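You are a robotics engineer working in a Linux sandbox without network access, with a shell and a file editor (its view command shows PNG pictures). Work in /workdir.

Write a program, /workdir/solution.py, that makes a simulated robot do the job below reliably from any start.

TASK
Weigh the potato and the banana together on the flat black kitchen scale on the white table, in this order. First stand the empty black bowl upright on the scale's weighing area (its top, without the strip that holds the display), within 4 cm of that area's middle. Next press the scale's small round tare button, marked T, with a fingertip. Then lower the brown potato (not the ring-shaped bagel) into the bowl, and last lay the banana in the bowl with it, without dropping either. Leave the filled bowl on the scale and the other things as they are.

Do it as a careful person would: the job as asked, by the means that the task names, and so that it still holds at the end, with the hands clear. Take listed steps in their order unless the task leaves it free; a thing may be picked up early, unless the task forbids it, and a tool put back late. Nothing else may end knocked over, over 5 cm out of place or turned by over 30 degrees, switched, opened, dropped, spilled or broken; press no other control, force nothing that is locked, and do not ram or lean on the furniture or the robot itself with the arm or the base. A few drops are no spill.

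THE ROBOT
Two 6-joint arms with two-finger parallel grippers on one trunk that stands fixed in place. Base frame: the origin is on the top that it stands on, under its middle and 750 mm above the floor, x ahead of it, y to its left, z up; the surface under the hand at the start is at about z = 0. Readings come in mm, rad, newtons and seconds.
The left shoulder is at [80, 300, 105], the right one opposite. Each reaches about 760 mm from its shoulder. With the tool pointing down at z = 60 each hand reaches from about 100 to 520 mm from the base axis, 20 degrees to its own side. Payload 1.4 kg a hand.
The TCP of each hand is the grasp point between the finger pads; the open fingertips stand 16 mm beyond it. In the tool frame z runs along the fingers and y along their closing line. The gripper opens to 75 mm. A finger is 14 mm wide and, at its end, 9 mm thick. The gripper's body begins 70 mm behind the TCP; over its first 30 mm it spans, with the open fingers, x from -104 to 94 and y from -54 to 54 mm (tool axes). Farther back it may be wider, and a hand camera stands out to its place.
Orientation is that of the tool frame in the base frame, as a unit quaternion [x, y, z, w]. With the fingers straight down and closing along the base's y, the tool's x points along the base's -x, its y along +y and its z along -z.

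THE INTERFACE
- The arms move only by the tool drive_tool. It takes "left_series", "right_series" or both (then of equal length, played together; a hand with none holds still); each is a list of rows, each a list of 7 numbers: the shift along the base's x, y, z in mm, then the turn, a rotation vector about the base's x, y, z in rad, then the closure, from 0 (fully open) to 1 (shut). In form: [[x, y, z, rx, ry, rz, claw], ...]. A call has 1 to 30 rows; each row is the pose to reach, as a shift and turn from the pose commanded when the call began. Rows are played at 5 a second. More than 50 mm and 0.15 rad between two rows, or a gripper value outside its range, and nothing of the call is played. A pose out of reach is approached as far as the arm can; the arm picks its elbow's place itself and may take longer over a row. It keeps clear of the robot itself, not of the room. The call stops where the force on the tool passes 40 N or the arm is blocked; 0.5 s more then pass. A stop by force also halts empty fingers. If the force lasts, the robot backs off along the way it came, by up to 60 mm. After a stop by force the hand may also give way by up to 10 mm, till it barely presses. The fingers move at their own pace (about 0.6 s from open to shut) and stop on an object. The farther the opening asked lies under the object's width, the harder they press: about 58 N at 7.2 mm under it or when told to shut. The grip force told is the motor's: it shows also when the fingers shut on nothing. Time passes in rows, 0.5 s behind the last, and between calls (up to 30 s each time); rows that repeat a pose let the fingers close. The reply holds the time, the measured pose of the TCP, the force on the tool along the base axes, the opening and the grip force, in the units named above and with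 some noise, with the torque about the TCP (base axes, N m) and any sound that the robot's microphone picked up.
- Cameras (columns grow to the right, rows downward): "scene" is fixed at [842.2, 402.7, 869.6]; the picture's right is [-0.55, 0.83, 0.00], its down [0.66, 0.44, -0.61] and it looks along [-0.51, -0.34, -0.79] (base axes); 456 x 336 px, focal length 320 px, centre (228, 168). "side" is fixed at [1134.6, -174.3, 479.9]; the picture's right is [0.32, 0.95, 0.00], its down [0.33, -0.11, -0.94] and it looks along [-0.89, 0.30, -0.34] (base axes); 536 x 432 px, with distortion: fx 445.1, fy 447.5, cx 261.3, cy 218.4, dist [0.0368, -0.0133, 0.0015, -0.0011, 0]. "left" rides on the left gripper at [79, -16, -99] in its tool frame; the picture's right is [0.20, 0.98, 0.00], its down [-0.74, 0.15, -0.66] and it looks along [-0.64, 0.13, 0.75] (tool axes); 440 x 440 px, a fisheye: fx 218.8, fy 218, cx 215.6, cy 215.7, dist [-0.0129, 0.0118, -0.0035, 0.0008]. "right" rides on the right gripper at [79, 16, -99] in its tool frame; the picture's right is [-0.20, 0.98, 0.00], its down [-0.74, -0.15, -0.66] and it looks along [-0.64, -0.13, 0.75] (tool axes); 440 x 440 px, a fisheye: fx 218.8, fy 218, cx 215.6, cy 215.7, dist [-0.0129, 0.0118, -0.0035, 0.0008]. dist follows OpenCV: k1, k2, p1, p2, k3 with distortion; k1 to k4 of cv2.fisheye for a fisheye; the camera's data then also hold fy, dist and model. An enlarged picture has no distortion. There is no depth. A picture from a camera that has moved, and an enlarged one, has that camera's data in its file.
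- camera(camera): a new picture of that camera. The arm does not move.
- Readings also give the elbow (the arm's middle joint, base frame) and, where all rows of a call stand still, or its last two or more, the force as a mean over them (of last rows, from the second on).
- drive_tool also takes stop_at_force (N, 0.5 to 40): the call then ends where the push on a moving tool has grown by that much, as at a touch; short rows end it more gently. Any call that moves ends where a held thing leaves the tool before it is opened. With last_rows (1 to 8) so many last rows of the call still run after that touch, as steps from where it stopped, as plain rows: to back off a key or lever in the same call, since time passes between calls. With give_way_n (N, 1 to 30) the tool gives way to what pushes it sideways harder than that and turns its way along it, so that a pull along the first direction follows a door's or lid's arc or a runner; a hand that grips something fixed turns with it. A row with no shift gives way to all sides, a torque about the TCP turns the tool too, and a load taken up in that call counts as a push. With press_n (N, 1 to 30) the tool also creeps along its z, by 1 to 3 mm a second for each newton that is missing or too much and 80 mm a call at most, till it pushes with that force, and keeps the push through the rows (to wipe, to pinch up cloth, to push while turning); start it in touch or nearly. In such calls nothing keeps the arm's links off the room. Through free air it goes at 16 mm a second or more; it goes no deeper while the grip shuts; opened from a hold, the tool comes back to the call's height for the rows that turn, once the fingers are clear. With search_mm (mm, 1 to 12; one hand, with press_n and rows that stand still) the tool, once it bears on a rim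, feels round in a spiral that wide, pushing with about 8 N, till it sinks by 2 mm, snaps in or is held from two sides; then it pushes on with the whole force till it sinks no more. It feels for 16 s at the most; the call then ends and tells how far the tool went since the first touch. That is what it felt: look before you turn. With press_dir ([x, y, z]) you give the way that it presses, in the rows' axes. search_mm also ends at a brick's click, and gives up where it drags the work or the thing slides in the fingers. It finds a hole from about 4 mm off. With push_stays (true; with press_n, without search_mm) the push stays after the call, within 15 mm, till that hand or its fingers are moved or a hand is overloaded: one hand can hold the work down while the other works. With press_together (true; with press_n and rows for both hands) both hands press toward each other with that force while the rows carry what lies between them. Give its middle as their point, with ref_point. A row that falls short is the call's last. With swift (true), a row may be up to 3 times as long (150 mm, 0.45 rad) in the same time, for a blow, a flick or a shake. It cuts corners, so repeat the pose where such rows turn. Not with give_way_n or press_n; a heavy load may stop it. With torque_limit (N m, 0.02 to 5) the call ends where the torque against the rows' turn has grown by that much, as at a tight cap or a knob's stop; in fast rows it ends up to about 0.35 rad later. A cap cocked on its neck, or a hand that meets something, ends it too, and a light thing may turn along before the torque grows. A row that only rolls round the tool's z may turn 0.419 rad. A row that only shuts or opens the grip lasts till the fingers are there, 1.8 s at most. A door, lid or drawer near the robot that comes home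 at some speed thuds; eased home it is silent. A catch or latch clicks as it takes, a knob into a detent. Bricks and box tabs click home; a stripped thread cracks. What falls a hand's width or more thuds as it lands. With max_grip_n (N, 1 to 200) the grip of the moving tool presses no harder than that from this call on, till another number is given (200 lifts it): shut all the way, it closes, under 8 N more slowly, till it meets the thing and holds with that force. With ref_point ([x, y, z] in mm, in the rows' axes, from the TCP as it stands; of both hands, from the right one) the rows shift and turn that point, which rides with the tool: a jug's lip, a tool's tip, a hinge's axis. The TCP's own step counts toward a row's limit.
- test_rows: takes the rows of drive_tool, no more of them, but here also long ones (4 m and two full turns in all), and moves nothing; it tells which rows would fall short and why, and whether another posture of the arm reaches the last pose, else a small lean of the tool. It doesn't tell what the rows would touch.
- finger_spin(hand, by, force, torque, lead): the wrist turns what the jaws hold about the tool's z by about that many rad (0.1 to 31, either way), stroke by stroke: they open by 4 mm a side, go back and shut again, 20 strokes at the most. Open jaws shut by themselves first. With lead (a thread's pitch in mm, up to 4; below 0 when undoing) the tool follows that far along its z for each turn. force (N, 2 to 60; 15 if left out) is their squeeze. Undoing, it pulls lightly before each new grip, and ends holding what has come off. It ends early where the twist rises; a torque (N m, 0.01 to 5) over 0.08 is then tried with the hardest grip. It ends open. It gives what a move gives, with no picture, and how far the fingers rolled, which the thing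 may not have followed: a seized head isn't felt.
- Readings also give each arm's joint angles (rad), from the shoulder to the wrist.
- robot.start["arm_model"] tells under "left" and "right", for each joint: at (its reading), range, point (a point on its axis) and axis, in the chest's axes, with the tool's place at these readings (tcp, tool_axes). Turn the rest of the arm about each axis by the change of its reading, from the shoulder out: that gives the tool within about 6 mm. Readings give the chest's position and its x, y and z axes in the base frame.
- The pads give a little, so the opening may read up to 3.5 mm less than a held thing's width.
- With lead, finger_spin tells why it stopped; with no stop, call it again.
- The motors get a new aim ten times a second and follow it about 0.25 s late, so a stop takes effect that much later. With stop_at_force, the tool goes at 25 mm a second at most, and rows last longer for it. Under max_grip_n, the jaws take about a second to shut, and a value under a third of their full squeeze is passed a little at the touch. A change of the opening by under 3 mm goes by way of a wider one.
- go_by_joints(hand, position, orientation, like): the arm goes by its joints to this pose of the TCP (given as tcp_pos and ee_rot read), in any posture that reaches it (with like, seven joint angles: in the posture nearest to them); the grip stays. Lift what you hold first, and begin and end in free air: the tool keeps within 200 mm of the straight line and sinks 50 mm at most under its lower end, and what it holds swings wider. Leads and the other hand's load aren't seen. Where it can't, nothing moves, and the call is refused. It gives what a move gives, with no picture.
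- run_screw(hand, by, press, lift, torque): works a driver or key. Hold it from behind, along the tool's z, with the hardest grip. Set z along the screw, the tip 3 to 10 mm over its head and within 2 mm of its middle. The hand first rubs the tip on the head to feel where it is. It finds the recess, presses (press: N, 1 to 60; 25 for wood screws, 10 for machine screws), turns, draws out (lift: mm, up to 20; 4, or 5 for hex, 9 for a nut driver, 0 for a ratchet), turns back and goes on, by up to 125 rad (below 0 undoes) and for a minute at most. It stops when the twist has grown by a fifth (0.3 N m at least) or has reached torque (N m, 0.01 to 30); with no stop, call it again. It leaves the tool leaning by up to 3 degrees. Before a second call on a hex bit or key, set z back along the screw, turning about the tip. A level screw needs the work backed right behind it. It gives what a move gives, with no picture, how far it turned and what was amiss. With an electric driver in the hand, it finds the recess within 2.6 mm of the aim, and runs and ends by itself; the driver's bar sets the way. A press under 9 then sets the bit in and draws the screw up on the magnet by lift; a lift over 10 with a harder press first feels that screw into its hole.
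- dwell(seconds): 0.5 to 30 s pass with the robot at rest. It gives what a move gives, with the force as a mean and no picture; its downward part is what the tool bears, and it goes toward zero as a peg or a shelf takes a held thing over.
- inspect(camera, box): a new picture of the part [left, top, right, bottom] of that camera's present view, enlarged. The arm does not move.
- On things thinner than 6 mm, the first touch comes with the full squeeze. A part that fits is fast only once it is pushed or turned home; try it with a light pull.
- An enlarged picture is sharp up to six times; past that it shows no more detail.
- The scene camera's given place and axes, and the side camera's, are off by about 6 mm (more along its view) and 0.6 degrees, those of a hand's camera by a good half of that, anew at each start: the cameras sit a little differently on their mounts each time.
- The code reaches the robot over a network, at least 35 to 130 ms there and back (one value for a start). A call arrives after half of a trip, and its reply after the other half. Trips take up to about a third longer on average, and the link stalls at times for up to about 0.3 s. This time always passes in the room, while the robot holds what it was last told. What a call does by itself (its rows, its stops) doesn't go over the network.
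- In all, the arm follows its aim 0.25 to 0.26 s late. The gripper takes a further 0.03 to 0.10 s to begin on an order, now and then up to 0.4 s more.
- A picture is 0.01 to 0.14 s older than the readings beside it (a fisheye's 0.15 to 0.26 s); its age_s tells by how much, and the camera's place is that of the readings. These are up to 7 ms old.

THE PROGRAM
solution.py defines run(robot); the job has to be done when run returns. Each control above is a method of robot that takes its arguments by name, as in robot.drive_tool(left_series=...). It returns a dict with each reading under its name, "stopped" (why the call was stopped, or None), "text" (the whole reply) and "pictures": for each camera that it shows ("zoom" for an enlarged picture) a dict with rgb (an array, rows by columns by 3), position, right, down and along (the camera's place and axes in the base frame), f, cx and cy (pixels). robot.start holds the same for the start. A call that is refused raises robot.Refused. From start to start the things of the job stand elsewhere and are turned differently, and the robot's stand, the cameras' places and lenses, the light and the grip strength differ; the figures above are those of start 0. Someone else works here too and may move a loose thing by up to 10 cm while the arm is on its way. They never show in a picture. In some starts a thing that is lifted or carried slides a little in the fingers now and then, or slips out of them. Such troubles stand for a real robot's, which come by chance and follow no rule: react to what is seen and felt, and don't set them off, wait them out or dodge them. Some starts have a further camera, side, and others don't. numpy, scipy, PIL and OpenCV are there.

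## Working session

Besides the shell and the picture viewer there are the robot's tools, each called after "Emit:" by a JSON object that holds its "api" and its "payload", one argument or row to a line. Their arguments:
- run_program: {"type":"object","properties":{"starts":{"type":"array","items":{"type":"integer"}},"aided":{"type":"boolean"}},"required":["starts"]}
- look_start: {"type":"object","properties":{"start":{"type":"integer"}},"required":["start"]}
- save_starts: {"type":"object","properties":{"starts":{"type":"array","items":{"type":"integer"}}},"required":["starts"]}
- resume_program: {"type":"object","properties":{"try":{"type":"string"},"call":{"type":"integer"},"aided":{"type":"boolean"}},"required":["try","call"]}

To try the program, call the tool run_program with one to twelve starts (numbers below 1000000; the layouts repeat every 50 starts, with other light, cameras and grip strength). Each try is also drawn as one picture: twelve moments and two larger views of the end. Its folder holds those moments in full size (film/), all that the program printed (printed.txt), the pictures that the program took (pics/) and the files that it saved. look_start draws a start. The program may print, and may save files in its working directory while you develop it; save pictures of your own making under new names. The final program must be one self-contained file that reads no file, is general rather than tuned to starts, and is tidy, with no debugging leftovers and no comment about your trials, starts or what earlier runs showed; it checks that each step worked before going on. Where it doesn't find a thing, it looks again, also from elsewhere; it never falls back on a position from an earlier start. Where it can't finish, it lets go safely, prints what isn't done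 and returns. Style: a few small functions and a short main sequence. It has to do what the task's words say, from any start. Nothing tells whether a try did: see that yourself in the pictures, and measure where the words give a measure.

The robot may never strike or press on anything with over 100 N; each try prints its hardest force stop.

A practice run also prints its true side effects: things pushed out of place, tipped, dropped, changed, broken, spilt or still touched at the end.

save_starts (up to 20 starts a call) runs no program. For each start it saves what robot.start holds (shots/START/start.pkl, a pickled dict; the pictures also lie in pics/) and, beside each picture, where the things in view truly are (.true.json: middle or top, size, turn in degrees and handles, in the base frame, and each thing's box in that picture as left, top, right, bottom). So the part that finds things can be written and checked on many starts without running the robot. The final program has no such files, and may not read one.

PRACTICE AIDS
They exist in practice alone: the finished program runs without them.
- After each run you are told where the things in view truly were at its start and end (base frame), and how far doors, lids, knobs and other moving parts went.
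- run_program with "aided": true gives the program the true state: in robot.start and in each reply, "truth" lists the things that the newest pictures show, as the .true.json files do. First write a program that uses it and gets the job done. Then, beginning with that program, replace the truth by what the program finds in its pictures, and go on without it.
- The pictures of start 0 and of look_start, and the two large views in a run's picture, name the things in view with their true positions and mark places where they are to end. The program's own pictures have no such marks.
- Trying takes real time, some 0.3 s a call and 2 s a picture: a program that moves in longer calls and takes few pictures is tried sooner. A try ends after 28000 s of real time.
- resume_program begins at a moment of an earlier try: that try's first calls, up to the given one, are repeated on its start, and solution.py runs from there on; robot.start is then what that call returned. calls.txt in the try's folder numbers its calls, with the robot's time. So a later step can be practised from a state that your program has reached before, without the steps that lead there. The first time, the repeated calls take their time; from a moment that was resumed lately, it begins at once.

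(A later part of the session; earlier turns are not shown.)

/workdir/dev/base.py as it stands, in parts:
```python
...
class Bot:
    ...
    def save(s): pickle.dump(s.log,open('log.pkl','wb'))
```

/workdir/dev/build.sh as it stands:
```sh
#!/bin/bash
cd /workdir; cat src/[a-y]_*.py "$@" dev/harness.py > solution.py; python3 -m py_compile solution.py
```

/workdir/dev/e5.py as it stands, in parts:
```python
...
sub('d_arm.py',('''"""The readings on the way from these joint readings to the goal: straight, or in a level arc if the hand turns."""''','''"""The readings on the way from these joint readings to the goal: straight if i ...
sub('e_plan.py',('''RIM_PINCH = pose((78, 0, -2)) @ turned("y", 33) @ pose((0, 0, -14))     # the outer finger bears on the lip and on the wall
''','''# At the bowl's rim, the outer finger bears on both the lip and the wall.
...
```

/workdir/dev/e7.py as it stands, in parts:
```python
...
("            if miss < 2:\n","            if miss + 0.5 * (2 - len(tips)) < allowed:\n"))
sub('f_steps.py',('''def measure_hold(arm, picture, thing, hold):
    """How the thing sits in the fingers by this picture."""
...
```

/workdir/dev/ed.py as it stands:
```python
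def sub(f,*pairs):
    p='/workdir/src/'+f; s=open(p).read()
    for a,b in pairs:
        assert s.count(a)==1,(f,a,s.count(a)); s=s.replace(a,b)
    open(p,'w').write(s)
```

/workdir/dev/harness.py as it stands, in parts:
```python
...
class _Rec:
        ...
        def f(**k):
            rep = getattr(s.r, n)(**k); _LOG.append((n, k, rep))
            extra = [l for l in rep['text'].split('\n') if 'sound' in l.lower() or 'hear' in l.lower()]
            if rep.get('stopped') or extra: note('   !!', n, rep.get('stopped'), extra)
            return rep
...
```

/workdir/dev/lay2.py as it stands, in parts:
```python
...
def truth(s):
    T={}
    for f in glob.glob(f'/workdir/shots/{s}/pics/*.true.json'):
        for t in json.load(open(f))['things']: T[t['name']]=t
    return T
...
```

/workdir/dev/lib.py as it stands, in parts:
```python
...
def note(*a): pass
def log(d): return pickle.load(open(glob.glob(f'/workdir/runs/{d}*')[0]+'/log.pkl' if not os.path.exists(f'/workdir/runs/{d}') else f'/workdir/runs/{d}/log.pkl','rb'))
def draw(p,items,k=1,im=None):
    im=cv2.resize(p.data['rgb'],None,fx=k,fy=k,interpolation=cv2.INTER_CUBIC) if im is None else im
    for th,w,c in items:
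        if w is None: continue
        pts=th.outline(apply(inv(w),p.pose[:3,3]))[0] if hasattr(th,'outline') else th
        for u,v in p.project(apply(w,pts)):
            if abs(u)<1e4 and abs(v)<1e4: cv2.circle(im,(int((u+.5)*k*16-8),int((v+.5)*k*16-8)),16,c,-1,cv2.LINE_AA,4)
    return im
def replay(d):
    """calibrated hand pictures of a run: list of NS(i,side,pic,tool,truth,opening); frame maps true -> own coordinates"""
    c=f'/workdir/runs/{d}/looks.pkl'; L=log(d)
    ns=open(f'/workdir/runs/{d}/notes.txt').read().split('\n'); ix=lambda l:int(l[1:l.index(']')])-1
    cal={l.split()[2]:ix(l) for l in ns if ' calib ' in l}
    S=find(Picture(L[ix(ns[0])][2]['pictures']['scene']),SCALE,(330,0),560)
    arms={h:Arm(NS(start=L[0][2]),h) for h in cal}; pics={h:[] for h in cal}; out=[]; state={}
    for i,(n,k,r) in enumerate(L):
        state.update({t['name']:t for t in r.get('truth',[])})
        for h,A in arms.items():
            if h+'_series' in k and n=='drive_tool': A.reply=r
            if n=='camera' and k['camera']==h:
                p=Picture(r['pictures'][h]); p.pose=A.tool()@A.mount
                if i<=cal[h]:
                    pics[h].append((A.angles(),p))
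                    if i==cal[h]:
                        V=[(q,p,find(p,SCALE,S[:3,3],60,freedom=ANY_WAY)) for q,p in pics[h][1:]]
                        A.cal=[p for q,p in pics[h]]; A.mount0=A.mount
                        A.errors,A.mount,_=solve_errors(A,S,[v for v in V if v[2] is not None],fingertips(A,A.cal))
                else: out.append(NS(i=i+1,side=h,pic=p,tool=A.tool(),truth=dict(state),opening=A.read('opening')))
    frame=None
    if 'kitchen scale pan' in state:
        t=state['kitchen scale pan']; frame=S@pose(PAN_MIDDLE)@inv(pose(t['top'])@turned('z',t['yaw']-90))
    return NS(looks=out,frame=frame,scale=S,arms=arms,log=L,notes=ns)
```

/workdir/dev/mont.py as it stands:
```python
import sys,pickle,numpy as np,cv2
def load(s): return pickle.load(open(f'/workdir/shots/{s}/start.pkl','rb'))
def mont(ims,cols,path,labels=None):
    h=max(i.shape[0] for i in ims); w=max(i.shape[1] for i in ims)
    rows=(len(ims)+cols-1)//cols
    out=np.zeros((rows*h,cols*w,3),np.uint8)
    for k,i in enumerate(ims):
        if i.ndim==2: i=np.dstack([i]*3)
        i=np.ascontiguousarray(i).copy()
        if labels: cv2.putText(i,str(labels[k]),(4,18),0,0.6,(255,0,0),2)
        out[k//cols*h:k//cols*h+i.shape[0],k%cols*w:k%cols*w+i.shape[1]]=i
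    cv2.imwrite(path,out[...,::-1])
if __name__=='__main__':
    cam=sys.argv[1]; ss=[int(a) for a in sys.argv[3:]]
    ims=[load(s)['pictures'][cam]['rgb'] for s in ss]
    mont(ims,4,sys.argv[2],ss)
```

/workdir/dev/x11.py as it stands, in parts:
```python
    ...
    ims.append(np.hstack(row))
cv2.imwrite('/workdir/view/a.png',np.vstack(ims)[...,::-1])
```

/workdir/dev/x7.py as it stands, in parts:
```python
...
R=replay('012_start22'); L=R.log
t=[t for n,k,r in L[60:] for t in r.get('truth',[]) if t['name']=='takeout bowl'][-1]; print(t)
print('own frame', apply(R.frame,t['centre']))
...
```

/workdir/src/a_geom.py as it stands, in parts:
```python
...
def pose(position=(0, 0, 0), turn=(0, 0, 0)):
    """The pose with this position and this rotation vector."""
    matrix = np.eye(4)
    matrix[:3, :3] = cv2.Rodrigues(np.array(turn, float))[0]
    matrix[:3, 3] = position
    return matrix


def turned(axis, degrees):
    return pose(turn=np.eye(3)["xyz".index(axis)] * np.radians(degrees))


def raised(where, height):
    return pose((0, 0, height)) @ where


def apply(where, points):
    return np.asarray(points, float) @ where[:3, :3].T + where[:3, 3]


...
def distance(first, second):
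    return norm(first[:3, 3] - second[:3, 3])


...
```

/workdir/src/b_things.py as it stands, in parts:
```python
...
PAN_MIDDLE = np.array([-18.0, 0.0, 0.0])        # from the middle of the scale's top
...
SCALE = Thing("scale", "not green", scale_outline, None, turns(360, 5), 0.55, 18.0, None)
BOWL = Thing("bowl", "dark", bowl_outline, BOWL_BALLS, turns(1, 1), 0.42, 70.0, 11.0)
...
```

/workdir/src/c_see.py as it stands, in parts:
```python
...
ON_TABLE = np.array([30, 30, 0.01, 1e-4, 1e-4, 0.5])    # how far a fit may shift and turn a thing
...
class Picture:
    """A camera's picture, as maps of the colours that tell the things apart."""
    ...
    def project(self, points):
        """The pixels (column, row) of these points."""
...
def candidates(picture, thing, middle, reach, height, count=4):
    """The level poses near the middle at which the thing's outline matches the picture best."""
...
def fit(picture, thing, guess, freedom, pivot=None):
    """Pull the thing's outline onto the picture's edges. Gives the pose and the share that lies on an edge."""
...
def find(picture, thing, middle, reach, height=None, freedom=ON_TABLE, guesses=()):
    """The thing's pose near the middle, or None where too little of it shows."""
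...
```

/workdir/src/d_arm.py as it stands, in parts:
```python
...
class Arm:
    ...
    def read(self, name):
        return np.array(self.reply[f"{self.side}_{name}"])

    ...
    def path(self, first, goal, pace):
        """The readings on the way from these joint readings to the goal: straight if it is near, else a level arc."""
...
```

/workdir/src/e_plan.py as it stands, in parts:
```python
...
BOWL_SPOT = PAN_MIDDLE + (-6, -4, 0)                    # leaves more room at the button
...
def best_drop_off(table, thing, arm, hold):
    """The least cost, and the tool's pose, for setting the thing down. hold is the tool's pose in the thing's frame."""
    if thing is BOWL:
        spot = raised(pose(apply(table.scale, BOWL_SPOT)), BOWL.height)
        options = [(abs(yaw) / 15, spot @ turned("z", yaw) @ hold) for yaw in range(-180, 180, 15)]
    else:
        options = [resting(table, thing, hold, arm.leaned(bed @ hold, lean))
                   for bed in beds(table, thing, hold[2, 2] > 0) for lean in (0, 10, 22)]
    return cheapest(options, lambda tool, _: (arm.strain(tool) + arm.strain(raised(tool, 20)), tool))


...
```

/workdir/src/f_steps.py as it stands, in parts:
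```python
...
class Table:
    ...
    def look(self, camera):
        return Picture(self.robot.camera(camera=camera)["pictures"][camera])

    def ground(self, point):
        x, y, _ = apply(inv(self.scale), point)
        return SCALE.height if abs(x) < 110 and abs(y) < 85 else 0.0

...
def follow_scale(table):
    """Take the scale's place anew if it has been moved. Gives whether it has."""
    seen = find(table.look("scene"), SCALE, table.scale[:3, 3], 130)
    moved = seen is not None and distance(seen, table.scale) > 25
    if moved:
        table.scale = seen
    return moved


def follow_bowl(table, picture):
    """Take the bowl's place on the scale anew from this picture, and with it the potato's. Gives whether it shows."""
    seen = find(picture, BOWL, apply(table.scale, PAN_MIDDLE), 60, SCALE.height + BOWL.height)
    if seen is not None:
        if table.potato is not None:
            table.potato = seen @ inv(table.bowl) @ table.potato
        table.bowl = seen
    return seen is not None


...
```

```bash
cd /workdir/dev; cat > x14.py <<'E'
from lib import *
R=replay('018_start806')
ims=[]
for l in R.looks:
    if l.i in (55,57,141):
        b=R.frame@pose(np.array(l.truth['takeout bowl']['centre'])+(0,0,35))
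        seen=find(l.pic,BOWL,b[:3,3],60,88.)
        print(l.i,l.side,b[:3,3],None if seen is None else seen[:3,3], fit(l.pic,BOWL,b,ON_TABLE)[1])
        ims.append(draw(l.pic,[(BOWL,b,(0,255,0))],1.5))
L=R.log
p=Picture(L[43][2]['pictures']['scene']); print(L[43][0]); ims.append(cv2.resize(draw(p,[(SCALE,R.scale,(0,255,0))],3)[200:860,200:860],(660,660)))
from PIL import Image
Image.fromarray(np.vstack([np.hstack(ims[:2]),np.hstack(ims[2:4])])).save('/workdir/view/a.png')
E
python3 x14.py
cat > x15.py <<'E'
from lib import *
for d in sorted(glob.glob('/workdir/runs/01[1-58]_*')):
    L=pickle.load(open(d+'/log.pkl','rb')); ns=open(d+'/notes.txt').read().split('\n'); ix=lambda l:int(l[1:l.index(']')])-1
    fs=[ix(l) for l in ns if 'find scale' in l and 'scene' in L[ix(l)][2]['pictures'] and L[ix(l)][0]=='camera']
    S=find(Picture(L[fs[0]][2]['pictures']['scene']),SCALE,(330,0),560); s=''
    for i in fs[1:5]:
        p=Picture(L[i][2]['pictures']['scene'])
        F=[fit(p,SCALE,g,ON_TABLE) for g in candidates(p,SCALE,S[:3,3],130,18.)]
        far=max([f[1] for f in F if distance(f[0],S)>25],default=0); near=max([f[1] for f in F if distance(f[0],S)<=25],default=0)
        s+=f' | own {fit(p,SCALE,S,ON_TABLE)[1]:.2f} near {near:.2f} far {far:.2f}'
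    print(os.path.basename(d),s)
E
python3 x15.py
```

```text
55 right [252.6  26.3  88. ] None 0.6388888888888888
57 right [252.6  26.3  88. ] [255.5  28.4  88. ] 0.5
141 right [258.6  23.3  88. ] [260.7  22.5  88. ] 0.5972222222222222
camera
011_start12  | own 0.84 near 0.84 far 0.25 | own 0.84 near 0.84 far 0.29 | own 0.44 near 0.44 far 0.37
011_start13  | own 0.71 near 0.72 far 0.39 | own 0.74 near 0.74 far 0.38 | own 0.66 near 0.66 far 0.19
011_start15  | own 0.98 near 0.98 far 0.41 | own 0.98 near 0.98 far 0.38 | own 0.73 near 0.73 far 0.33
011_start16  | own 0.91 near 0.91 far 0.41 | own 0.91 near 0.91 far 0.41 | own 0.38 near 0.00 far 0.43
011_start19  | own 0.83 near 0.83 far 0.35 | own 0.83 near 0.83 far 0.37 | own 0.69 near 0.69 far 0.43
011_start20  | own 0.86 near 0.86 far 0.41 | own 0.83 near 0.84 far 0.42 | own 0.67 near 0.67 far 0.42
011_start5  | own 0.99 near 0.99 far 0.40 | own 0.99 near 0.99 far 0.40 | own 0.72 near 0.72 far 0.26
011_start6  | own 0.93 near 0.93 far 0.43 | own 0.94 near 0.94 far 0.42 | own 0.48 near 0.48 far 0.32
011_start7  | own 0.91 near 0.91 far 0.51 | own 0.91 near 0.91 far 0.53 | own 0.56 near 0.56 far 0.37
011_start9  | own 0.97 near 0.97 far 0.38 | own 0.97 near 0.97 far 0.38 | own 0.27 near 0.23 far 0.24
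012_start21  | own 0.92 near 0.92 far 0.55 | own 0.90 near 0.90 far 0.55 | own 0.63 near 0.63 far 0.31
012_start22  | own 0.94 near 0.94 far 0.50 | own 1.00 near 1.00 far 0.50
012_start23  | own 0.94 near 0.94 far 0.46 | own 0.94 near 0.94 far 0.44 | own 0.94 near 0.94 far 0.44 | own 0.43 near 0.50 far 0.31
012_start25  | own 0.85 near 0.85 far 0.54 | own 0.85 near 0.85 far 0.54 | own 0.47 near 0.46 far 0.34Traceback (most recent call last):
  File "/workdir/dev/x15.py", line 8, in <module>
    F=[fit(p,SCALE,g,ON_TABLE) for g in candidates(p,SCALE,S[:3,3],130,18.)]
                                                           ~^^^^^^
TypeError: 'NoneType' object is not subscriptable
```

View /workdir/view/a.png

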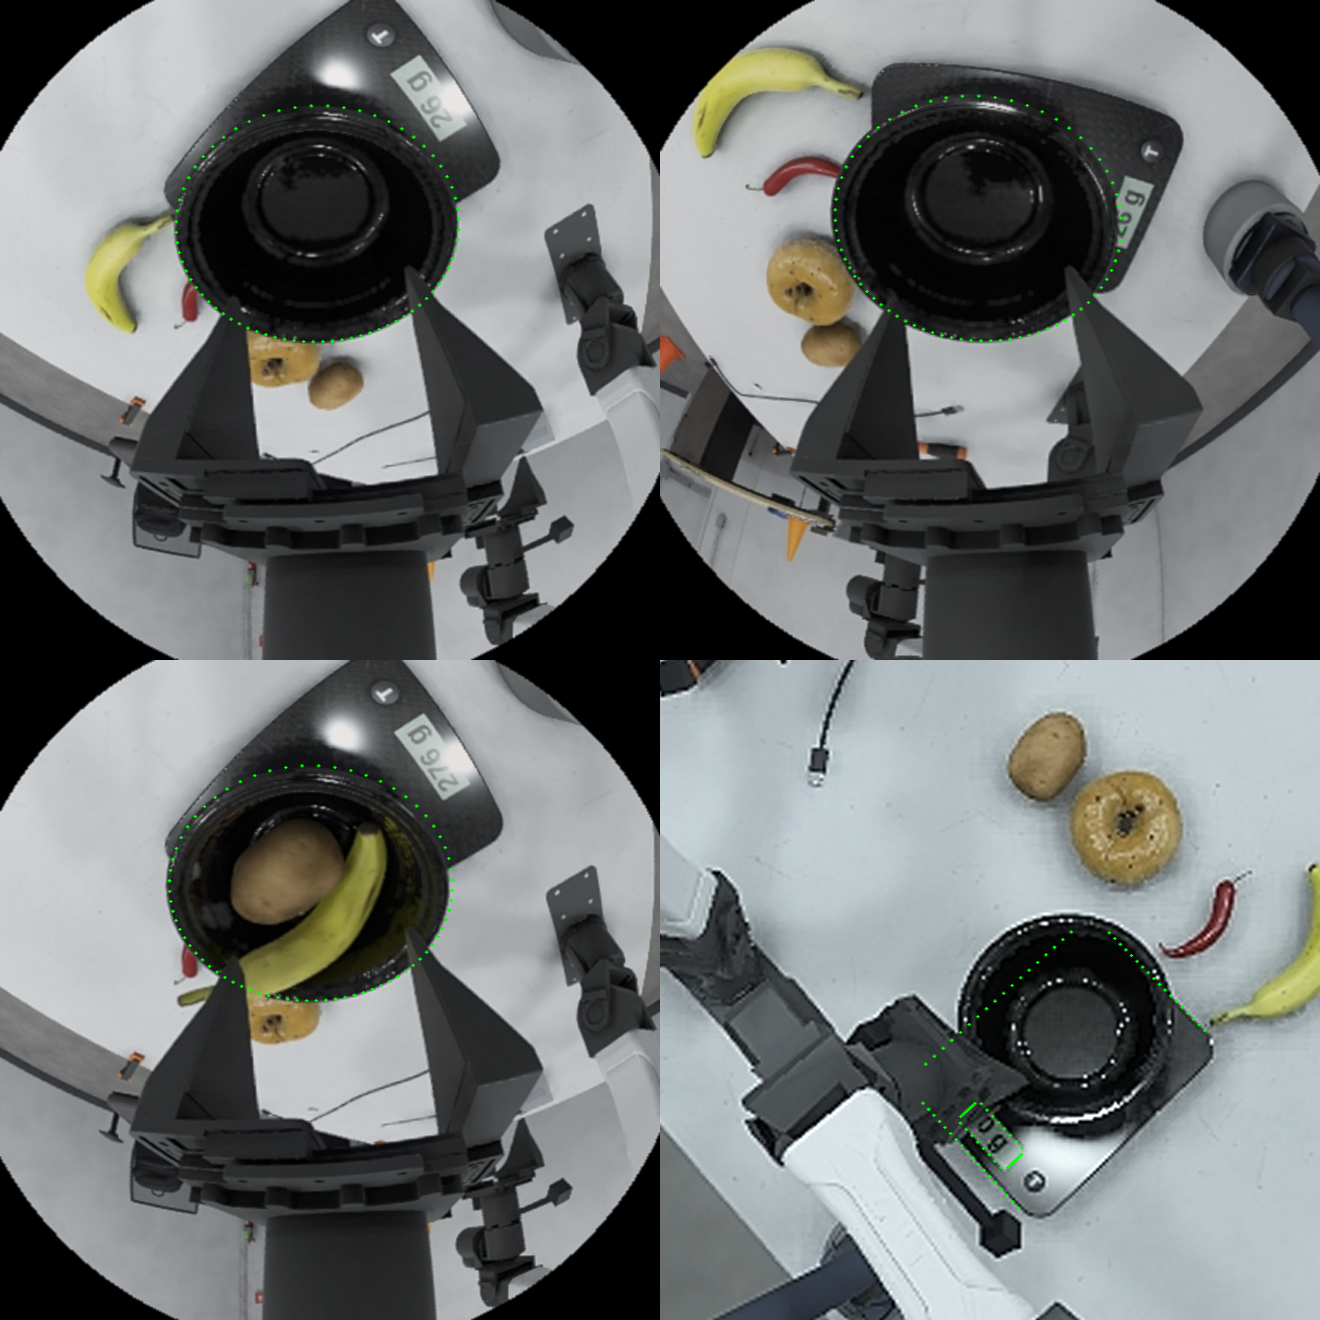

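```bash
cd /workdir/dev; head -12 ../runs/012_start26/notes.txt; cat > x15.py <<'E'
from lib import *
for d in sorted(glob.glob('/workdir/runs/01[2-58]_*'))[4:]:
    L=pickle.load(open(d+'/log.pkl','rb')); ns=open(d+'/notes.txt').read().split('\n'); ix=lambda l:int(l[1:l.index(']')])-1
    fs=[ix(l) for l in ns if 'find scale' in l and 'scene' in L[ix(l)][2]['pictures'] and L[ix(l)][0]=='camera']
    S=find(Picture(L[fs[0]][2]['pictures']['scene']),SCALE,(330,0),560); s=''
    if S is None: print(d,'none'); continue
    for i in fs[1:4]:
        p=Picture(L[i][2]['pictures']['scene'])
        F=[fit(p,SCALE,g,ON_TABLE) for g in candidates(p,SCALE,S[:3,3],130,18.)]
        far=max([f[1] for f in F if distance(f[0],S)>25],default=0); near=max([f[1] for f in F if distance(f[0],S)<=25],default=0)
        s+=f' | own {fit(p,SCALE,S,ON_TABLE)[1]:.2f} near {near:.2f} far {far:.2f}'
    print(os.path.basename(d),s)
E
python3 x15.py
```

```text
[6] find scale [52. 20. 18. 14.] [425.9  26.3  18. ]
[7] find scale [49. 20. 19. 14.] [425.4  26.   18. ]
[8] find scale [88. 63. 62. 36.] [418.4  38.2  18. ]
[12] find scale [90. 45. 40. 39.] [433.1  23.5  15. ]
[14] find scale [80. 37. 36. 34.] [437.   24.3  17.3]
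[16] find scale [79. 79. 35. 34.] [435.7  27.7  15. ]
[16] calib left 2 0.33 [ 0.3  0.6 -0.9  1.   0.1  0.4] [-11.7  11.7] [  82.2  -15.7 -103.5]
[22] find scale [78. 33. 31. 30.] [432.4  33.2  17.1]
[25] find scale [71. 70. 31. 14.] [431.5  33.7  17.6]
[27] find scale [73. 47. 41. 34.] [430.8  32.7  19.8]
[27] calib right 2 0.46 [-0.3 -0.3  0.9 -0.  -0.5 -0.5] [-11.9   7.8] [  78.8   16.2 -102. ]
[31] find scale [52. 36. 22. 13.] [425.8  26.2  18. ]
/workdir/runs/012_start26 none
012_start29  | own 0.97 near 0.97 far 0.56 | own 0.95 near 0.95 far 0.56 | own 0.63 near 0.62 far 0.36
012_start56  | own 0.76 near 0.77 far 0.36 | own 0.76 near 0.76 far 0.36 | own 0.33 near 0.00 far 0.33
012_start58  | own 1.00 near 1.00 far 0.37 | own 1.00 near 1.00 far 0.37 | own 0.10 near 0.00 far 0.29
013_start22  | own 0.97 near 0.97 far 0.49 | own 0.97 near 0.97 far 0.50 | own 0.96 near 0.96 far 0.29
013_start24  | own 0.90 near 0.92 far 0.53 | own 0.91 near 0.91 far 0.51 | own 0.51 near 0.55 far 0.34
013_start27  | own 0.88 near 0.88 far 0.46 | own 0.87 near 0.87 far 0.49 | own 0.72 near 0.75 far 0.29
013_start59  | own 0.97 near 0.97 far 0.43 | own 0.97 near 0.97 far 0.46 | own 0.97 near 0.97 far 0.43
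014_start100  | own 0.79 near 0.79 far 0.00 | own 0.76 near 0.76 far 0.36 | own 0.62 near 0.62 far 0.36
014_start102  | own 0.93 near 0.92 far 0.47 | own 0.88 near 0.90 far 0.45 | own 0.65 near 0.67 far 0.15
014_start104  | own 0.85 near 0.85 far 0.35 | own 0.84 near 0.85 far 0.36 | own 0.51 near 0.51 far 0.41
014_start156  | own 0.96 near 0.96 far 0.34 | own 0.97 near 0.97 far 0.37 | own 0.21 near 0.00 far 0.29
014_start208  | own 0.96 near 0.96 far 0.46 | own 0.96 near 0.96 far 0.49 | own 0.97 near 0.97 far 0.46
014_start259  | own 0.96 near 0.96 far 0.49 | own 0.94 near 0.96 far 0.49 | own 0.44 near 0.37 far 0.18
014_start310  | own 0.98 near 0.97 far 0.52 | own 0.98 near 0.98 far 0.51 | own 0.41 near 0.42 far 0.38
014_start364  | own 0.99 near 0.99 far 0.55 | own 0.99 near 0.99 far 0.56 | own 0.49 near 0.49 far 0.38
014_start417  | own 0.94 near 0.95 far 0.23 | own 0.95 near 0.95 far 0.40 | own 0.81 near 0.83 far 0.37
014_start472  | own 0.76 near 0.76 far 0.40 | own 0.76 near 0.76 far 0.38 | own 0.51 near 0.51 far 0.24
014_start526  | own 0.87 near 0.87 far 0.36 | own 0.86 near 0.86 far 0.36 | own 0.79 near 0.79 far 0.28
014_start578  | own 0.87 near 0.87 far 0.51 | own 0.91 near 0.91 far 0.49 | own 0.60 near 0.60 far 0.36
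015_start104  | own 0.86 near 0.86 far 0.40 | own 0.85 near 0.85 far 0.36 | own 0.55 near 0.53 far 0.41
015_start208  | own 0.96 near 0.96 far 0.47 | own 0.96 near 0.96 far 0.46 | own 0.25 near 0.00 far 0.34
015_start472  | own 0.76 near 0.76 far 0.40 | own 0.76 near 0.76 far 0.40 | own 0.56 near 0.56 far 0.21
015_start606  | own 0.99 near 0.99 far 0.51 | own 0.99 near 0.99 far 0.52 | own 0.99 near 0.99 far 0.52
015_start659  | own 0.99 near 0.99 far 0.43 | own 0.99 near 0.97 far 0.46 | own 0.26 near 0.21 far 0.32
015_start714  | own 0.99 near 0.99 far 0.51 | own 0.99 near 0.99 far 0.50 | own 0.24 near 0.25 far 0.22
018_start1003  | own 0.97 near 0.97 far 0.54 | own 1.00 near 1.00 far 0.51 | own 0.49 near 0.49 far 0.40
018_start1067  | own 1.00 near 1.00 far 0.40 | own 1.00 near 1.00 far 0.40 | own 0.63 near 0.63 far 0.30
018_start1127  | own 0.96 near 0.96 far 0.49 | own 0.97 near 0.99 far 0.47 | own 0.44 near 0.44 far 0.30
018_start754  | own 1.00 near 1.00 far 0.49 | own 1.00 near 1.00 far 0.49 | own 0.30 near 0.30 far 0.37
018_start806  | own 0.94 near 0.94 far 0.30 | own 0.91 near 0.91 far 0.44 | own 0.48 near 0.00 far 0.48
018_start864  | own 0.82 near 0.82 far 0.49 | own 0.84 near 0.84 far 0.49 | own 0.59 near 0.59 far 0.00
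018_start922  | own 0.97 near 0.97 far 0.51 | own 1.00 near 1.00 far 0.50 | own 0.41 near 0.40 far 0.40
018_start959  | own 0.97 near 0.97 far 0.49 | own 0.97 near 0.97 far 0.49 | own 0.38 near 0.38 far 0.28
```

```bash
cd /workdir/dev; cat tscene.py; ls ../shots | tr '\n' ' '; cat > x16.py <<'E'
from lib import *
L=log('012_start26')
p=Picture(L[5][2]['pictures']['scene'])
F=[fit(p,SCALE,g,ON_TABLE) for g in candidates(p,SCALE,(330,0),560,18.)]
S=max(F,key=lambda f:f[1])[0]
u,v=p.project(S[:3,3]).astype(int)
im=draw(p,[(SCALE,S,(0,255,0))],6)[max(0,v*6-330):v*6+330,u*6-330:u*6+330]
m=cv2.resize(np.clip(p.maps['not green']*200,0,255).astype(np.uint8),None,fx=6,fy=6)[max(0,v*6-330):v*6+330,u*6-330:u*6+330]
from PIL import Image
Image.fromarray(np.hstack([im,np.dstack([m]*3)])).save('/workdir/view/a.png')
E
python3 x16.py
```

```text
import sys,os,time; sys.path.insert(0,'dev')
exec(''.join(open(f'src/{f}').read() for f in ['a_geom.py','b_things.py','c_see.py']))
from mont import mont,load
from t4 import truth
np.set_printoptions(suppress=True,linewidth=200)
names={'scale':'kitchen scale pan','bowl':'takeout bowl','potato':'potato','banana':'banana'}
ims=[];ss=sys.argv[1:] or sorted(os.listdir('shots'),key=int)
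for s in ss:
    st=load(s); T=truth(s); P=Picture(st['pictures']['scene']); row=f'{s:>3}'; im=st['pictures']['scene']['rgb'].copy(); t0=time.time()
    for th in (SCALE,BOWL,POTATO,BANANA):
        fits=sorted([fit(P,th,g,ON_TABLE) for g in candidates(P,th,(330,0),520,th.height)],key=lambda f:-f[1])
        t=T[names[th.name]]; c=np.array(t.get('centre',t.get('top')))
        if not fits: row+=' | none'; continue
        w,sh=fits[0]; p=apply(w,PAN_MIDDLE) if th is SCALE else w[:3,3]
        oth=max([f[1] for f in fits if norm(f[0][:2,3]-w[:2,3])>30],default=0)
        dy=heading(w[:,0])-t.get('yaw',0)
        dy={'scale':(dy+90+180)%360-180,'potato':(dy+90)%180-90,'bowl':0,'banana':dy}[th.name]
        row+=' | %s %4.0f %4.0f %5.1f %.2f/%.2f'%(th.name[:3],*(p-c)[:2],dy,sh,oth)
        for u in P.project(apply(w,th.outline(apply(inv(w),P.pose[:3,3]))[0])): cv2.circle(im,(int(round(u[0])),int(round(u[1]))),0,(255,0,255),-1)
    print(row,'%.1fs'%(time.time()-t0)); ims.append(im)
mont(ims[:12],4,'view/a.png',ss)
0 1 10 11 12 13 14 15 16 17 18 19 2 20 21 22 23 24 25 26 27 28 29 3 4 5 50 53 56 58 59 6 60 62 64 66 69 7 8 9 
```

View /workdir/view/a.png

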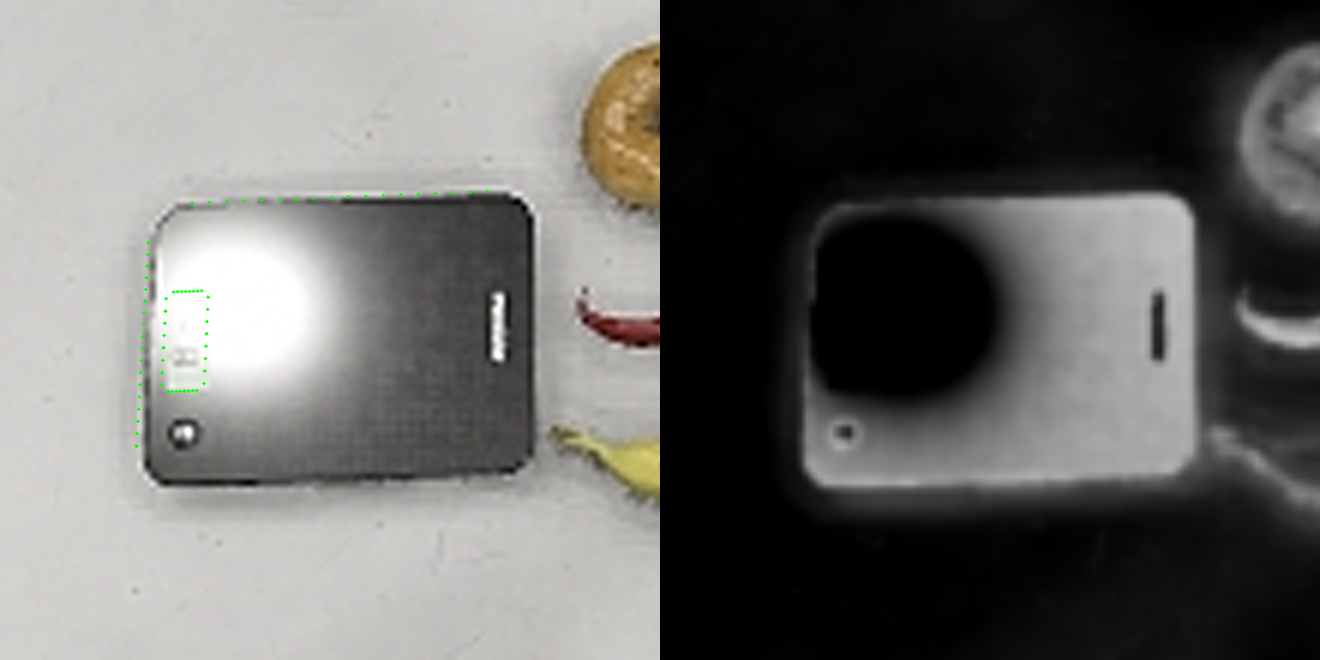

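```bash
cd /workdir/dev; python3 - <<'E'
from ed import sub
sub('f_steps.py',
('seen = find(table.look("scene"), SCALE, table.scale[:3, 3], 130)','seen = find(table.look("scene"), SCALE, table.scale[:3, 3], 130, guesses=[table.scale])'),
('''    seen = find(picture, BOWL, apply(table.scale, PAN_MIDDLE), 60, SCALE.height + BOWL.height)
''','''    expected = table.spot() if table.bowl is None else table.bowl
    seen = find(picture, BOWL, apply(table.scale, PAN_MIDDLE), 60, expected[2, 3], guesses=[expected])
'''),
('''    def ground(self, point):''','''    def spot(self):
        """Where the bowl is to stand."""
        return raised(pose(apply(self.scale, BOWL_SPOT)), BOWL.height)

    def ground(self, point):'''))
sub('e_plan.py',
('''        spot = raised(pose(apply(table.scale, BOWL_SPOT)), BOWL.height)
        options = [(abs(yaw) / 15, spot @ turned("z", yaw) @ hold) for yaw in range(-180, 180, 15)]''',
'''        options = [(abs(yaw) / 15, table.spot() @ turned("z", yaw) @ hold) for yaw in range(-180, 180, 15)]'''))
E
cat > blind.py <<'E'

_find = find
def find(picture, thing, *a, **k):
    if thing is SCALE and picture.data.get("model") != "fisheye":
        return None
    return _find(picture, thing, *a, **k)
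E
./build.sh dev/blind.py; echo ok
```

```text
ok
```

Emit:
{"api": "run_program", "payload": {
  "starts": [26,1156,1209,1253],
  "aided": true
}}

```text
start 26: the program ran to its end; ended at 252 s after 137 calls; force stops 0; side effects: none; picture: runs/019_start26/film.png
truly, at the start (base frame, mm): takeout bowl middle [337.0, 327.0, 35.0], turned 60.0 degrees; kitchen scale pan top [412.0, 30.0, 18.0], turned 90.0 degrees; kitchen scale tare button middle [516.0, 85.0, 19.0], slid to -0.0 (shut 0.0, open 2.0); potato middle [457.0, -255.0, 24.0], turned -33.0 degrees; banana middle [205.0, 108.0, 16.0]; wide usb plug middle [404.0, -338.0, 3.0], turned 40.0 degrees; cross screwdriver middle [340.0, -510.0, 15.0], turned -172.0 degrees; raisin bagel middle [240.0, -93.0, 19.0]; kitchen scale middle [430.0, 30.0, 9.0], turned 90.0 degrees; chilli middle [241.0, 22.0, 9.0], turned 180.0 degrees; long usb cable middle [112.0, -420.0, 2.0]; carrot middle [360.0, 650.0, 16.0], turned -105.0 degrees; apple middle [230.0, 590.0, 33.0], turned -150.0 degrees; laptop power button middle [280.0, -629.0, 9.0], slid to -0.0 (shut 0.0, open 2.0); onion middle [120.0, 550.0, 39.0], turned -170.0 degrees
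truly, at the end (base frame, mm): takeout bowl middle [438.0, 189.0, 35.0], turned -5.0 degrees; kitchen scale pan top [412.0, 30.0, 18.0], turned 90.0 degrees; kitchen scale tare button middle [516.0, 85.0, 19.0], slid to -0.0 (shut 0.0, open 2.0); potato middle [423.0, 177.0, 28.0], turned -7.0 degrees; banana middle [472.0, 197.0, 44.0]; cross screwdriver middle [340.0, -510.0, 15.0], turned -172.0 degrees; apple middle [230.0, 590.0, 33.0], turned -150.0 degrees; onion middle [120.0, 550.0, 39.0], turned -170.0 degrees; long usb cable middle [112.0, -420.0, 2.0]; wide usb plug middle [404.0, -338.0, 3.0], turned 40.0 degrees; carrot middle [360.0, 650.0, 16.0], turned -105.0 degrees; tape wad middle [5.0, -408.0, 4.0], turned 150.0 degrees; paper cup middle [-20.0, 530.0, 56.0], turned 180.0 degrees; pencil middle [114.0, -670.0, 4.0], turned 156.0 degrees; laptop lid middle [212.0, -795.0, 121.0], turned to 108.1 degrees (shut 0.0, open 125.0); raisin bagel middle [240.0, -93.0, 19.0]
truly, parts that move: kitchen scale tare button slides from 0 (shut) to 2 (open) mm: -0 at the start, -0 to 2 on the way, -0 at the end; laptop power button slides from 0 (shut) to 2 (open) mm: -0 at the start, -0 to -0 on the way, -0 at the end; laptop lid turns from 0 (shut) to 125 (open) degrees: 108.1 at the start, 108.1 to 108.1 on the way, 108.1 at the end
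the bowl has left its place. Not done: lay the banana in the bowl.

start 1156: the program ran to its end; ended at 293 s after 158 calls; force stops 0; side effects: none; picture: runs/019_start1156/film.png
truly, at the start (base frame, mm): takeout bowl middle [390.0, -253.0, 35.0], turned 112.0 degrees; kitchen scale pan top [238.0, 20.0, 18.0], turned -90.0 degrees; kitchen scale tare button middle [134.0, -35.0, 19.0], slid to -0.0 (shut 0.0, open 2.0); potato middle [405.0, 239.0, 24.0], turned -168.0 degrees; banana middle [445.0, -58.0, 16.0]; raisin bagel middle [410.0, 143.0, 19.0]; wide usb plug middle [246.0, 388.0, 3.0], turned -140.0 degrees; long usb cable middle [538.0, 470.0, 2.0]; onion middle [530.0, -500.0, 39.0], turned 10.0 degrees; apple middle [420.0, -540.0, 33.0], turned 30.0 degrees; chilli middle [409.0, 28.0, 9.0], turned 0.0 degrees; cross screwdriver middle [310.0, 560.0, 15.0], turned 8.0 degrees; carrot middle [290.0, -600.0, 16.0], turned 75.0 degrees; tape wad middle [645.0, 458.0, 4.0], turned -30.0 degrees; kitchen scale middle [220.0, 20.0, 9.0], turned -90.0 degrees; slim usb plug middle [736.0, 400.0, 3.0], turned -98.0 degrees
truly, at the end (base frame, mm): takeout bowl middle [247.0, 32.0, 53.0], turned 118.0 degrees; kitchen scale pan top [238.0, 20.0, 18.0], turned -90.0 degrees; kitchen scale tare button middle [134.0, -35.0, 19.0], slid to -0.0 (shut 0.0, open 2.0); potato middle [242.0, 19.0, 46.0], turned 164.0 degrees; banana middle [278.0, 46.0, 62.0]; wide usb plug middle [246.0, 388.0, 3.0], turned -140.0 degrees; cross screwdriver middle [310.0, 560.0, 15.0], turned 8.0 degrees; carrot middle [290.0, -600.0, 16.0], turned 75.0 degrees; apple middle [420.0, -540.0, 33.0], turned 30.0 degrees; onion middle [530.0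, -500.0, 39.0], turned 10.0 degrees; long usb cable middle [538.0, 470.0, 2.0]; masking tape middle [260.0, -760.0, 13.0], turned 0.0 degrees; raisin bagel middle [410.0, 143.0, 19.0]; tape wad middle [645.0, 458.0, 4.0], turned -30.0 degrees; paper cup middle [670.0, -480.0, 56.0], turned 0.0 degrees; laptop middle [293.0, 845.0, 8.0], turned -90.0 degrees
truly, parts that move: kitchen scale tare button slides from 0 (shut) to 2 (open) mm: -0 at the start, -0 to 1.7 on the way, -0 at the end; laptop power button slides from 0 (shut) to 2 (open) mm: -0 at the start, -0 to -0 on the way, -0 at the end; laptop lid turns from 0 (shut) to 125 (open) degrees: 108.1 at the start, 108.1 to 108.1 on the way, 108.1 at the end
Done: the potato and the banana are in the tared bowl on the scale.

start 1209: the program ran to its end; ended at 321 s after 174 calls; force stops 0; side effects: none; picture: runs/019_start1209/film.png
truly, at the start (base frame, mm): takeout bowl middle [391.0, -161.0, 35.0], turned 64.0 degrees; kitchen scale pan top [238.0, 120.0, 18.0], turned -90.0 degrees; kitchen scale tare button middle [134.0, 65.0, 19.0], slid to -0.0 (shut 0.0, open 2.0); potato middle [231.0, 371.0, 24.0], turned 9.0 degrees; banana middle [445.0, 42.0, 16.0]; raisin bagel middle [410.0, 243.0, 19.0]; apple middle [420.0, -440.0, 33.0], turned 30.0 degrees; onion middle [530.0, -400.0, 39.0], turned 10.0 degrees; chilli middle [409.0, 128.0, 9.0], turned 0.0 degrees; carrot middle [290.0, -500.0, 16.0], turned 75.0 degrees; wide usb plug middle [246.0, 488.0, 3.0], turned -140.0 degrees; kitchen scale middle [220.0, 120.0, 9.0], turned -90.0 degrees; paper cup middle [670.0, -380.0, 56.0], turned 0.0 degrees; long usb cable middle [538.0, 570.0, 2.0]; dinner plate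 middle [600.0, -600.0, 13.0], turned 0.0 degrees; hex key middle [390.0, -670.0, 3.0], turned 85.0 degrees
truly, at the end (base frame, mm): takeout bowl middle [242.0, 134.0, 53.0], turned 70.0 degrees; kitchen scale pan top [238.0, 120.0, 18.0], turned -90.0 degrees; kitchen scale tare button middle [134.0, 65.0, 19.0], slid to -0.0 (shut 0.0, open 2.0); potato middle [228.0, 137.0, 46.0], turned -92.0 degrees; banana middle [268.0, 115.0, 62.0]; carrot middle [290.0, -500.0, 16.0], turned 75.0 degrees; wide usb plug middle [246.0, 488.0, 3.0], turned -140.0 degrees; apple middle [420.0, -440.0, 33.0], turned 30.0 degrees; cross screwdriver middle [310.0, 660.0, 15.0], turned 8.0 degrees; masking tape middle [260.0, -660.0, 13.0], turned 0.0 degrees; raisin bagel middle [410.0, 243.0, 19.0]; onion middle [530.0, -400.0, 39.0], turned 10.0 degrees; hex key middle [390.0, -670.0, 3.0], turned 85.0 degrees; long usb cable middle [538.0, 570.0, 2.0]; kitchen scale middle [220.0, 120.0, 9.0], turned -90.0 degrees; chilli middle [409.0, 128.0, 9.0], turned 0.0 degrees
truly, parts that move: kitchen scale tare button slides from 0 (shut) to 2 (open) mm: -0 at the start, -0 to 2 on the way, -0 at the end; laptop power button slides from 0 (shut) to 2 (open) mm: -0 at the start, -0 to -0 on the way, -0 at the end; clamp release lever turns from 0 (shut) to 20 (open) degrees: -0 at the start, -0 to -0 on the way, -0 at the end
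Done: the potato and the banana are in the tared bowl on the scale.

start 1253: the program ran to its end; ended at 259 s after 143 calls; force stops 0; side effects: none; picture: runs/019_start1253/film.png
truly, at the start (base frame, mm): takeout bowl middle [448.0, 273.0, 35.0], turned 79.0 degrees; kitchen scale pan top [362.0, -20.0, 18.0], turned 90.0 degrees; kitchen scale tare button middle [466.0, 35.0, 19.0], slid to -0.0 (shut 0.0, open 2.0); potato middle [288.0, -174.0, 24.0], turned 4.0 degrees; banana middle [155.0, 58.0, 16.0]; wide usb plug middle [354.0, -388.0, 3.0], turned 40.0 degrees; raisin bagel middle [190.0, -143.0, 19.0]; kitchen scale middle [380.0, -20.0, 9.0], turned 90.0 degrees; cross screwdriver middle [290.0, -560.0, 15.0], turned -172.0 degrees; carrot middle [310.0, 600.0, 16.0], turned -105.0 degrees; apple middle [180.0, 540.0, 33.0], turned -150.0 degrees; chilli middle [191.0, -28.0, 9.0], turned 180.0 degrees; onion middle [70.0, 500.0, 39.0], turned -170.0 degrees; long usb cable middle [62.0, -470.0, 2.0]
truly, at the end (base frame, mm): takeout bowl middle [368.0, -24.0, 53.0], turned 77.0 degrees; kitchen scale pan top [362.0, -20.0, 18.0], turned 90.0 degrees; kitchen scale tare button middle [466.0, 35.0, 19.0], slid to -0.0 (shut 0.0, open 2.0); potato middle [375.0, -32.0, 46.0], turned 39.0 degrees; banana middle [373.0, 10.0, 61.0]; apple middle [180.0, 540.0, 33.0], turned -150.0 degrees; wide usb plug middle [354.0, -388.0, 3.0], turned 40.0 degrees; cross screwdriver middle [290.0, -560.0, 15.0], turned -172.0 degrees; carrot middle [310.0, 600.0, 16.0], turned -105.0 degrees; onion middle [70.0, 500.0, 39.0], turned -170.0 degrees; long usb cable middle [62.0, -470.0, 2.0]; raisin bagel middle [190.0, -143.0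, 19.0]; tape wad middle [-45.0, -458.0, 4.0], turned 150.0 degrees; paper cup middle [-70.0, 480.0, 56.0], turned 180.0 degrees; hex key middle [210.0, 770.0, 3.0], turned -95.0 degrees; pencil middle [64.0, -720.0, 4.0], turned 156.0 degrees
truly, parts that move: kitchen scale tare button slides from 0 (shut) to 2 (open) mm: -0 at the start, -0 to 2 on the way, -0 at the end; laptop lid turns from 0 (shut) to 125 (open) degrees: 108.1 at the start, 108.1 to 108.1 on the way, 108.1 at the end; laptop power button slides from 0 (shut) to 2 (open) mm: -0 at the start, -0 to -0 on the way, -0 at the end
Done: the potato and the banana are in the tared bowl on the scale.
```

```bash
cd /workdir/dev; python3 rep.py 019; cat ../runs/019_start26/notes.txt | cut -c1-200; cat trace.py
```

```text
019_start26 bowl z55 t3 [-3 -6] t0 pot z46 t0 [-2 -5] ban z78>68>44 t2 [ 26 159]
    bowl [80, 92, 66, 29, 72, 52, 16, 12, 15] pot [99, 99, 97] ban [99, 99, 96] hand ['0.55', '0.54'] tips ['2/0.37', '2/0.37']
       [94]    !! drive_tool stopped in row 7 (right hand): the force on the tool changed by as much as was asked; the commanded pose now lies on the row's line, as far along as
019_start1156 bowl z54 t1 [ 9 12] t0 pot z46 t0 [10 10] ban z70>62>62 t0 [ 9 12]
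    bowl [97, 90, 66, 55, 72, 23, 65] pot [99, 92, 74] ban [99, 99, 88] hand ['0.41', '0.38'] tips ['2/0.20', '2/0.28']
       [87]    !! drive_tool stopped in row 8 (left hand): the force on the tool changed by as much as was asked; the commanded pose now lies on the row's line, as far along as 
       [121]    !! drive_tool stopped in row 6 (left hand): the force on the tool changed by as much as was asked; the commanded pose now lies on the row's line, as far along as
019_start1209 bowl z56 t4 [7 9] t0 pot z48 t0 [ 4 11] ban z80>62>62 t0 [ 4 14]
    bowl [88, 91, 89, 85, 59, 56, 70, 26, 61] pot [99, 99, 85] ban [99, 99, 91] hand ['0.47', '0.45'] tips ['2/0.32', '2/0.36']
       [58] seen [ 27.3 -51.3  -6. ] [ 0.7  0.2 -0. ]
       [64] seen [ 11.  -23.3  -5.4] [-0.2 -0.1  0. ]
       [104]    !! drive_tool stopped in row 7 (left hand): the force on the tool changed by as much as was asked; the commanded pose now lies on the row's line, as far along as
019_start1253 bowl z55 t3 [  3 -11] t1 pot z46 t0 [ 6 -7] ban z74>66>61 t0 [ 6 -4]
    bowl [99, 88, 56, 62, 77, 34, 49] pot [71, 99, 89, 99] ban [99, 99, 97] hand ['0.57', '0.57'] tips ['2/0.39', '2/0.36']
       [83] seen [ -4.7 -19.6  -0. ] [0.  0.  2.9]
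       [119] seen [ -1.4 -17.4   0. ] [ 0.  -0.  -0.4]
[10] find scale [69. 42. 33. 33.] [430.8  29.6  18. ]
[13] find scale [84. 49. 43. 40.] [433.5  23.5  14.9]
[15] find scale [79. 37. 36. 36.] [435.6  25.1  15.8]
[17] find scale [85. 85. 46. 43.] [435.1  27.2  14.5]
[17] calib left 2 0.37 [ 0.9  0.1 -0.3  0.6 -0.1 -0.2] [4.5 6.8] [  82.1  -15.6 -103.3]
[23] find scale [89. 89. 44. 43.] [429.3  33.6  15.4]
[25] find scale [74. 74. 35. 31.] [430.8  33.4  17.7]
[27] find scale [97. 48. 35. 34.] [432.   32.4  18.2]
[27] calib right 2 0.37 [-0.9 -0.   0.   0.4 -0.5  0.5] [-1.9  0.7] [  78.6   16.1 -101.5]
[32] find bowl [80. 27. 26. 16.] [330.3 324.7  70. ]
[33] passes left 10 every row is in reach
[33] plan bowl left 8.06 [259.9 324.7  56.3] [ 31.    0.  -47.8] [336.3  26.4  74.3] [ 31.   -0.  -47.8]
[37] find bowl [92. 92. 59. 10.] [341.9 329.7  68.8]
[37] seen [11.6  5.  -1.2] [ 1.   0.2 -0. ]
[40] lower [ 0.3 -0.1 -0.6] [0. 0. 2.]
[41] gripped 11.3 23.2
[48] lower [-0.2  0.1 -0.6] [-0.4  0.7  2.2]
[48] placed bowl [406.7  26.7  87.4]
[55] find bowl [66. 66. 66. 66.  9.] [408.3  24.2  88. ]
[55] bowl off 7.44
[57] passes left 5 every row is in reach
[57] press left 27.88 [516.7  83.5  37.5] [  5.4 -15.7 -54.5] 32.69
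[63]    !! drive_tool None ['heard: click']
[63] pressed True [ 0.1 -0.5 -2.3] [ 5.2 -0.2  5.9]
[72] find banana [99. 99. 82. 80.] [195.4 105.8  17.5]
[73] passes left 8 every row is in reach
[73] plan banana left 13.79 [220.8 118.1  20.9] [ 11.8  -0.7 -55.8] [428.4  66.1  95.3] [ 37.6  19.9 -37.9]
[74] find potato [99. 54. 54. 54.] [ 449.1 -257.5   24. ]
[75] passes right 9 every row is in reach
[76] passes right 9 every row is in reach
[76] plan potato right 22.66 [ 448.6 -257.2   26.9] [ 10.8  -4.9 -55.8] [416.6  18.2  51.3] [  8.7  18.1 -53.3]
[79] find potato [99. 99. 99. 63. 33.] [ 453.8 -257.    24. ]
[79] seen [ 4.7  0.5 -0. ] [ 0.   0.  -4.6]
[84] lower [ 0.1 -0.2 -1.9] [-2.3 -0.2  1.4]
[85] gripped 59.2 25.2
[90] find bowl [29. 27. 26. 23.] [409.8  19.8  88. ]
[94]    !! drive_tool stopped in row 7 (right hand): the force on the tool changed by as much as was asked; the commanded pose now lies on the row's line, as far along as the tool got []
[95] lower [ 1.1  1.  -2.8] [-3.3 -3.1  2.6]
[95] placed potato [415.6  17.8  47.5]
[102] find bowl [72. 72. 72.] [414.6  24.7  88. ]
[102] bowl off 5.74
[102] area potato 2885.8818
[102] find potato [97. 95. 28.] [419.9  20.9  46. ]
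[104] find banana [99. 99. 82. 80.] [195.3 105.8  17.5]
[105] passes left 8 every row is in reach
[105] plan banana left 22.50 [220.6 118.1  20.9] [ 11.8  -0.7 -55.8] [434.7  66.6  99.7] [ 31.8  23.6 -41. ]
[108] find banana [96. 96. 96. 63. 28.] [201.6 111.1  17.5]
[108] seen [6.3 5.3 0. ] [-0.  -0.  -2.1]
[111] lower [ 0.3 -0.1  1.3] [-0.9  0.3  0.1]
[112] gripped 28.7 22.0
[114] in hand 0.55 [-0.5 -0.3  3.4] [-0.1 -2.2  0.2] 28.0
[117] find bowl [52. 51. 49.  6.] [410.6  27.3  88. ]
[118] in hand 0.54 [ 1.1 -0.6 -0.8] [-0.   0.2 -1.3] 27.5
[124] lower [-0.8 -0.8 -1.6] [-1.7  2.3 -0.1]
[124] placed banana [419.4  67.1  77. ]
[131] find bowl [16. 16. 11.  9.  8.] [394.8  98.2  88. ]
[133] find bowl [12. 12. 11. 11.  9.] [404.3  48.6  88. ]
[135] find bowl [15. 11. 11. 11.  9.] [423.4  81.4  88. ]
from lib import *
L=log(sys.argv[1]); last={}
lo,hi=(int(sys.argv[2]),int(sys.argv[3])) if len(sys.argv)>2 else (0,9999)
for i,(n,k,r) in enumerate(L):
    out=[]
    for t in r.get('truth',[]):
        if t['name'] in('takeout bowl','potato','banana','raisin bagel','kitchen scale','chilli'):
            v=(*[int(x) for x in t['centre']],t.get('tilt'))
            if t['name'] in last and v!=last[t['name']]: out.append(f"{t['name'].split()[-1]} {v}")
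            last[t['name']]=v
    side=next((s for s in('left','right') if s+'_series' in k),None)
    if out and lo<=i<=hi: print(i+1,n[:5],side and n=='drive_tool' and (np.array(r[side+'_tcp_pos']).round(),r[side+'_opening']) or '',*out)
```

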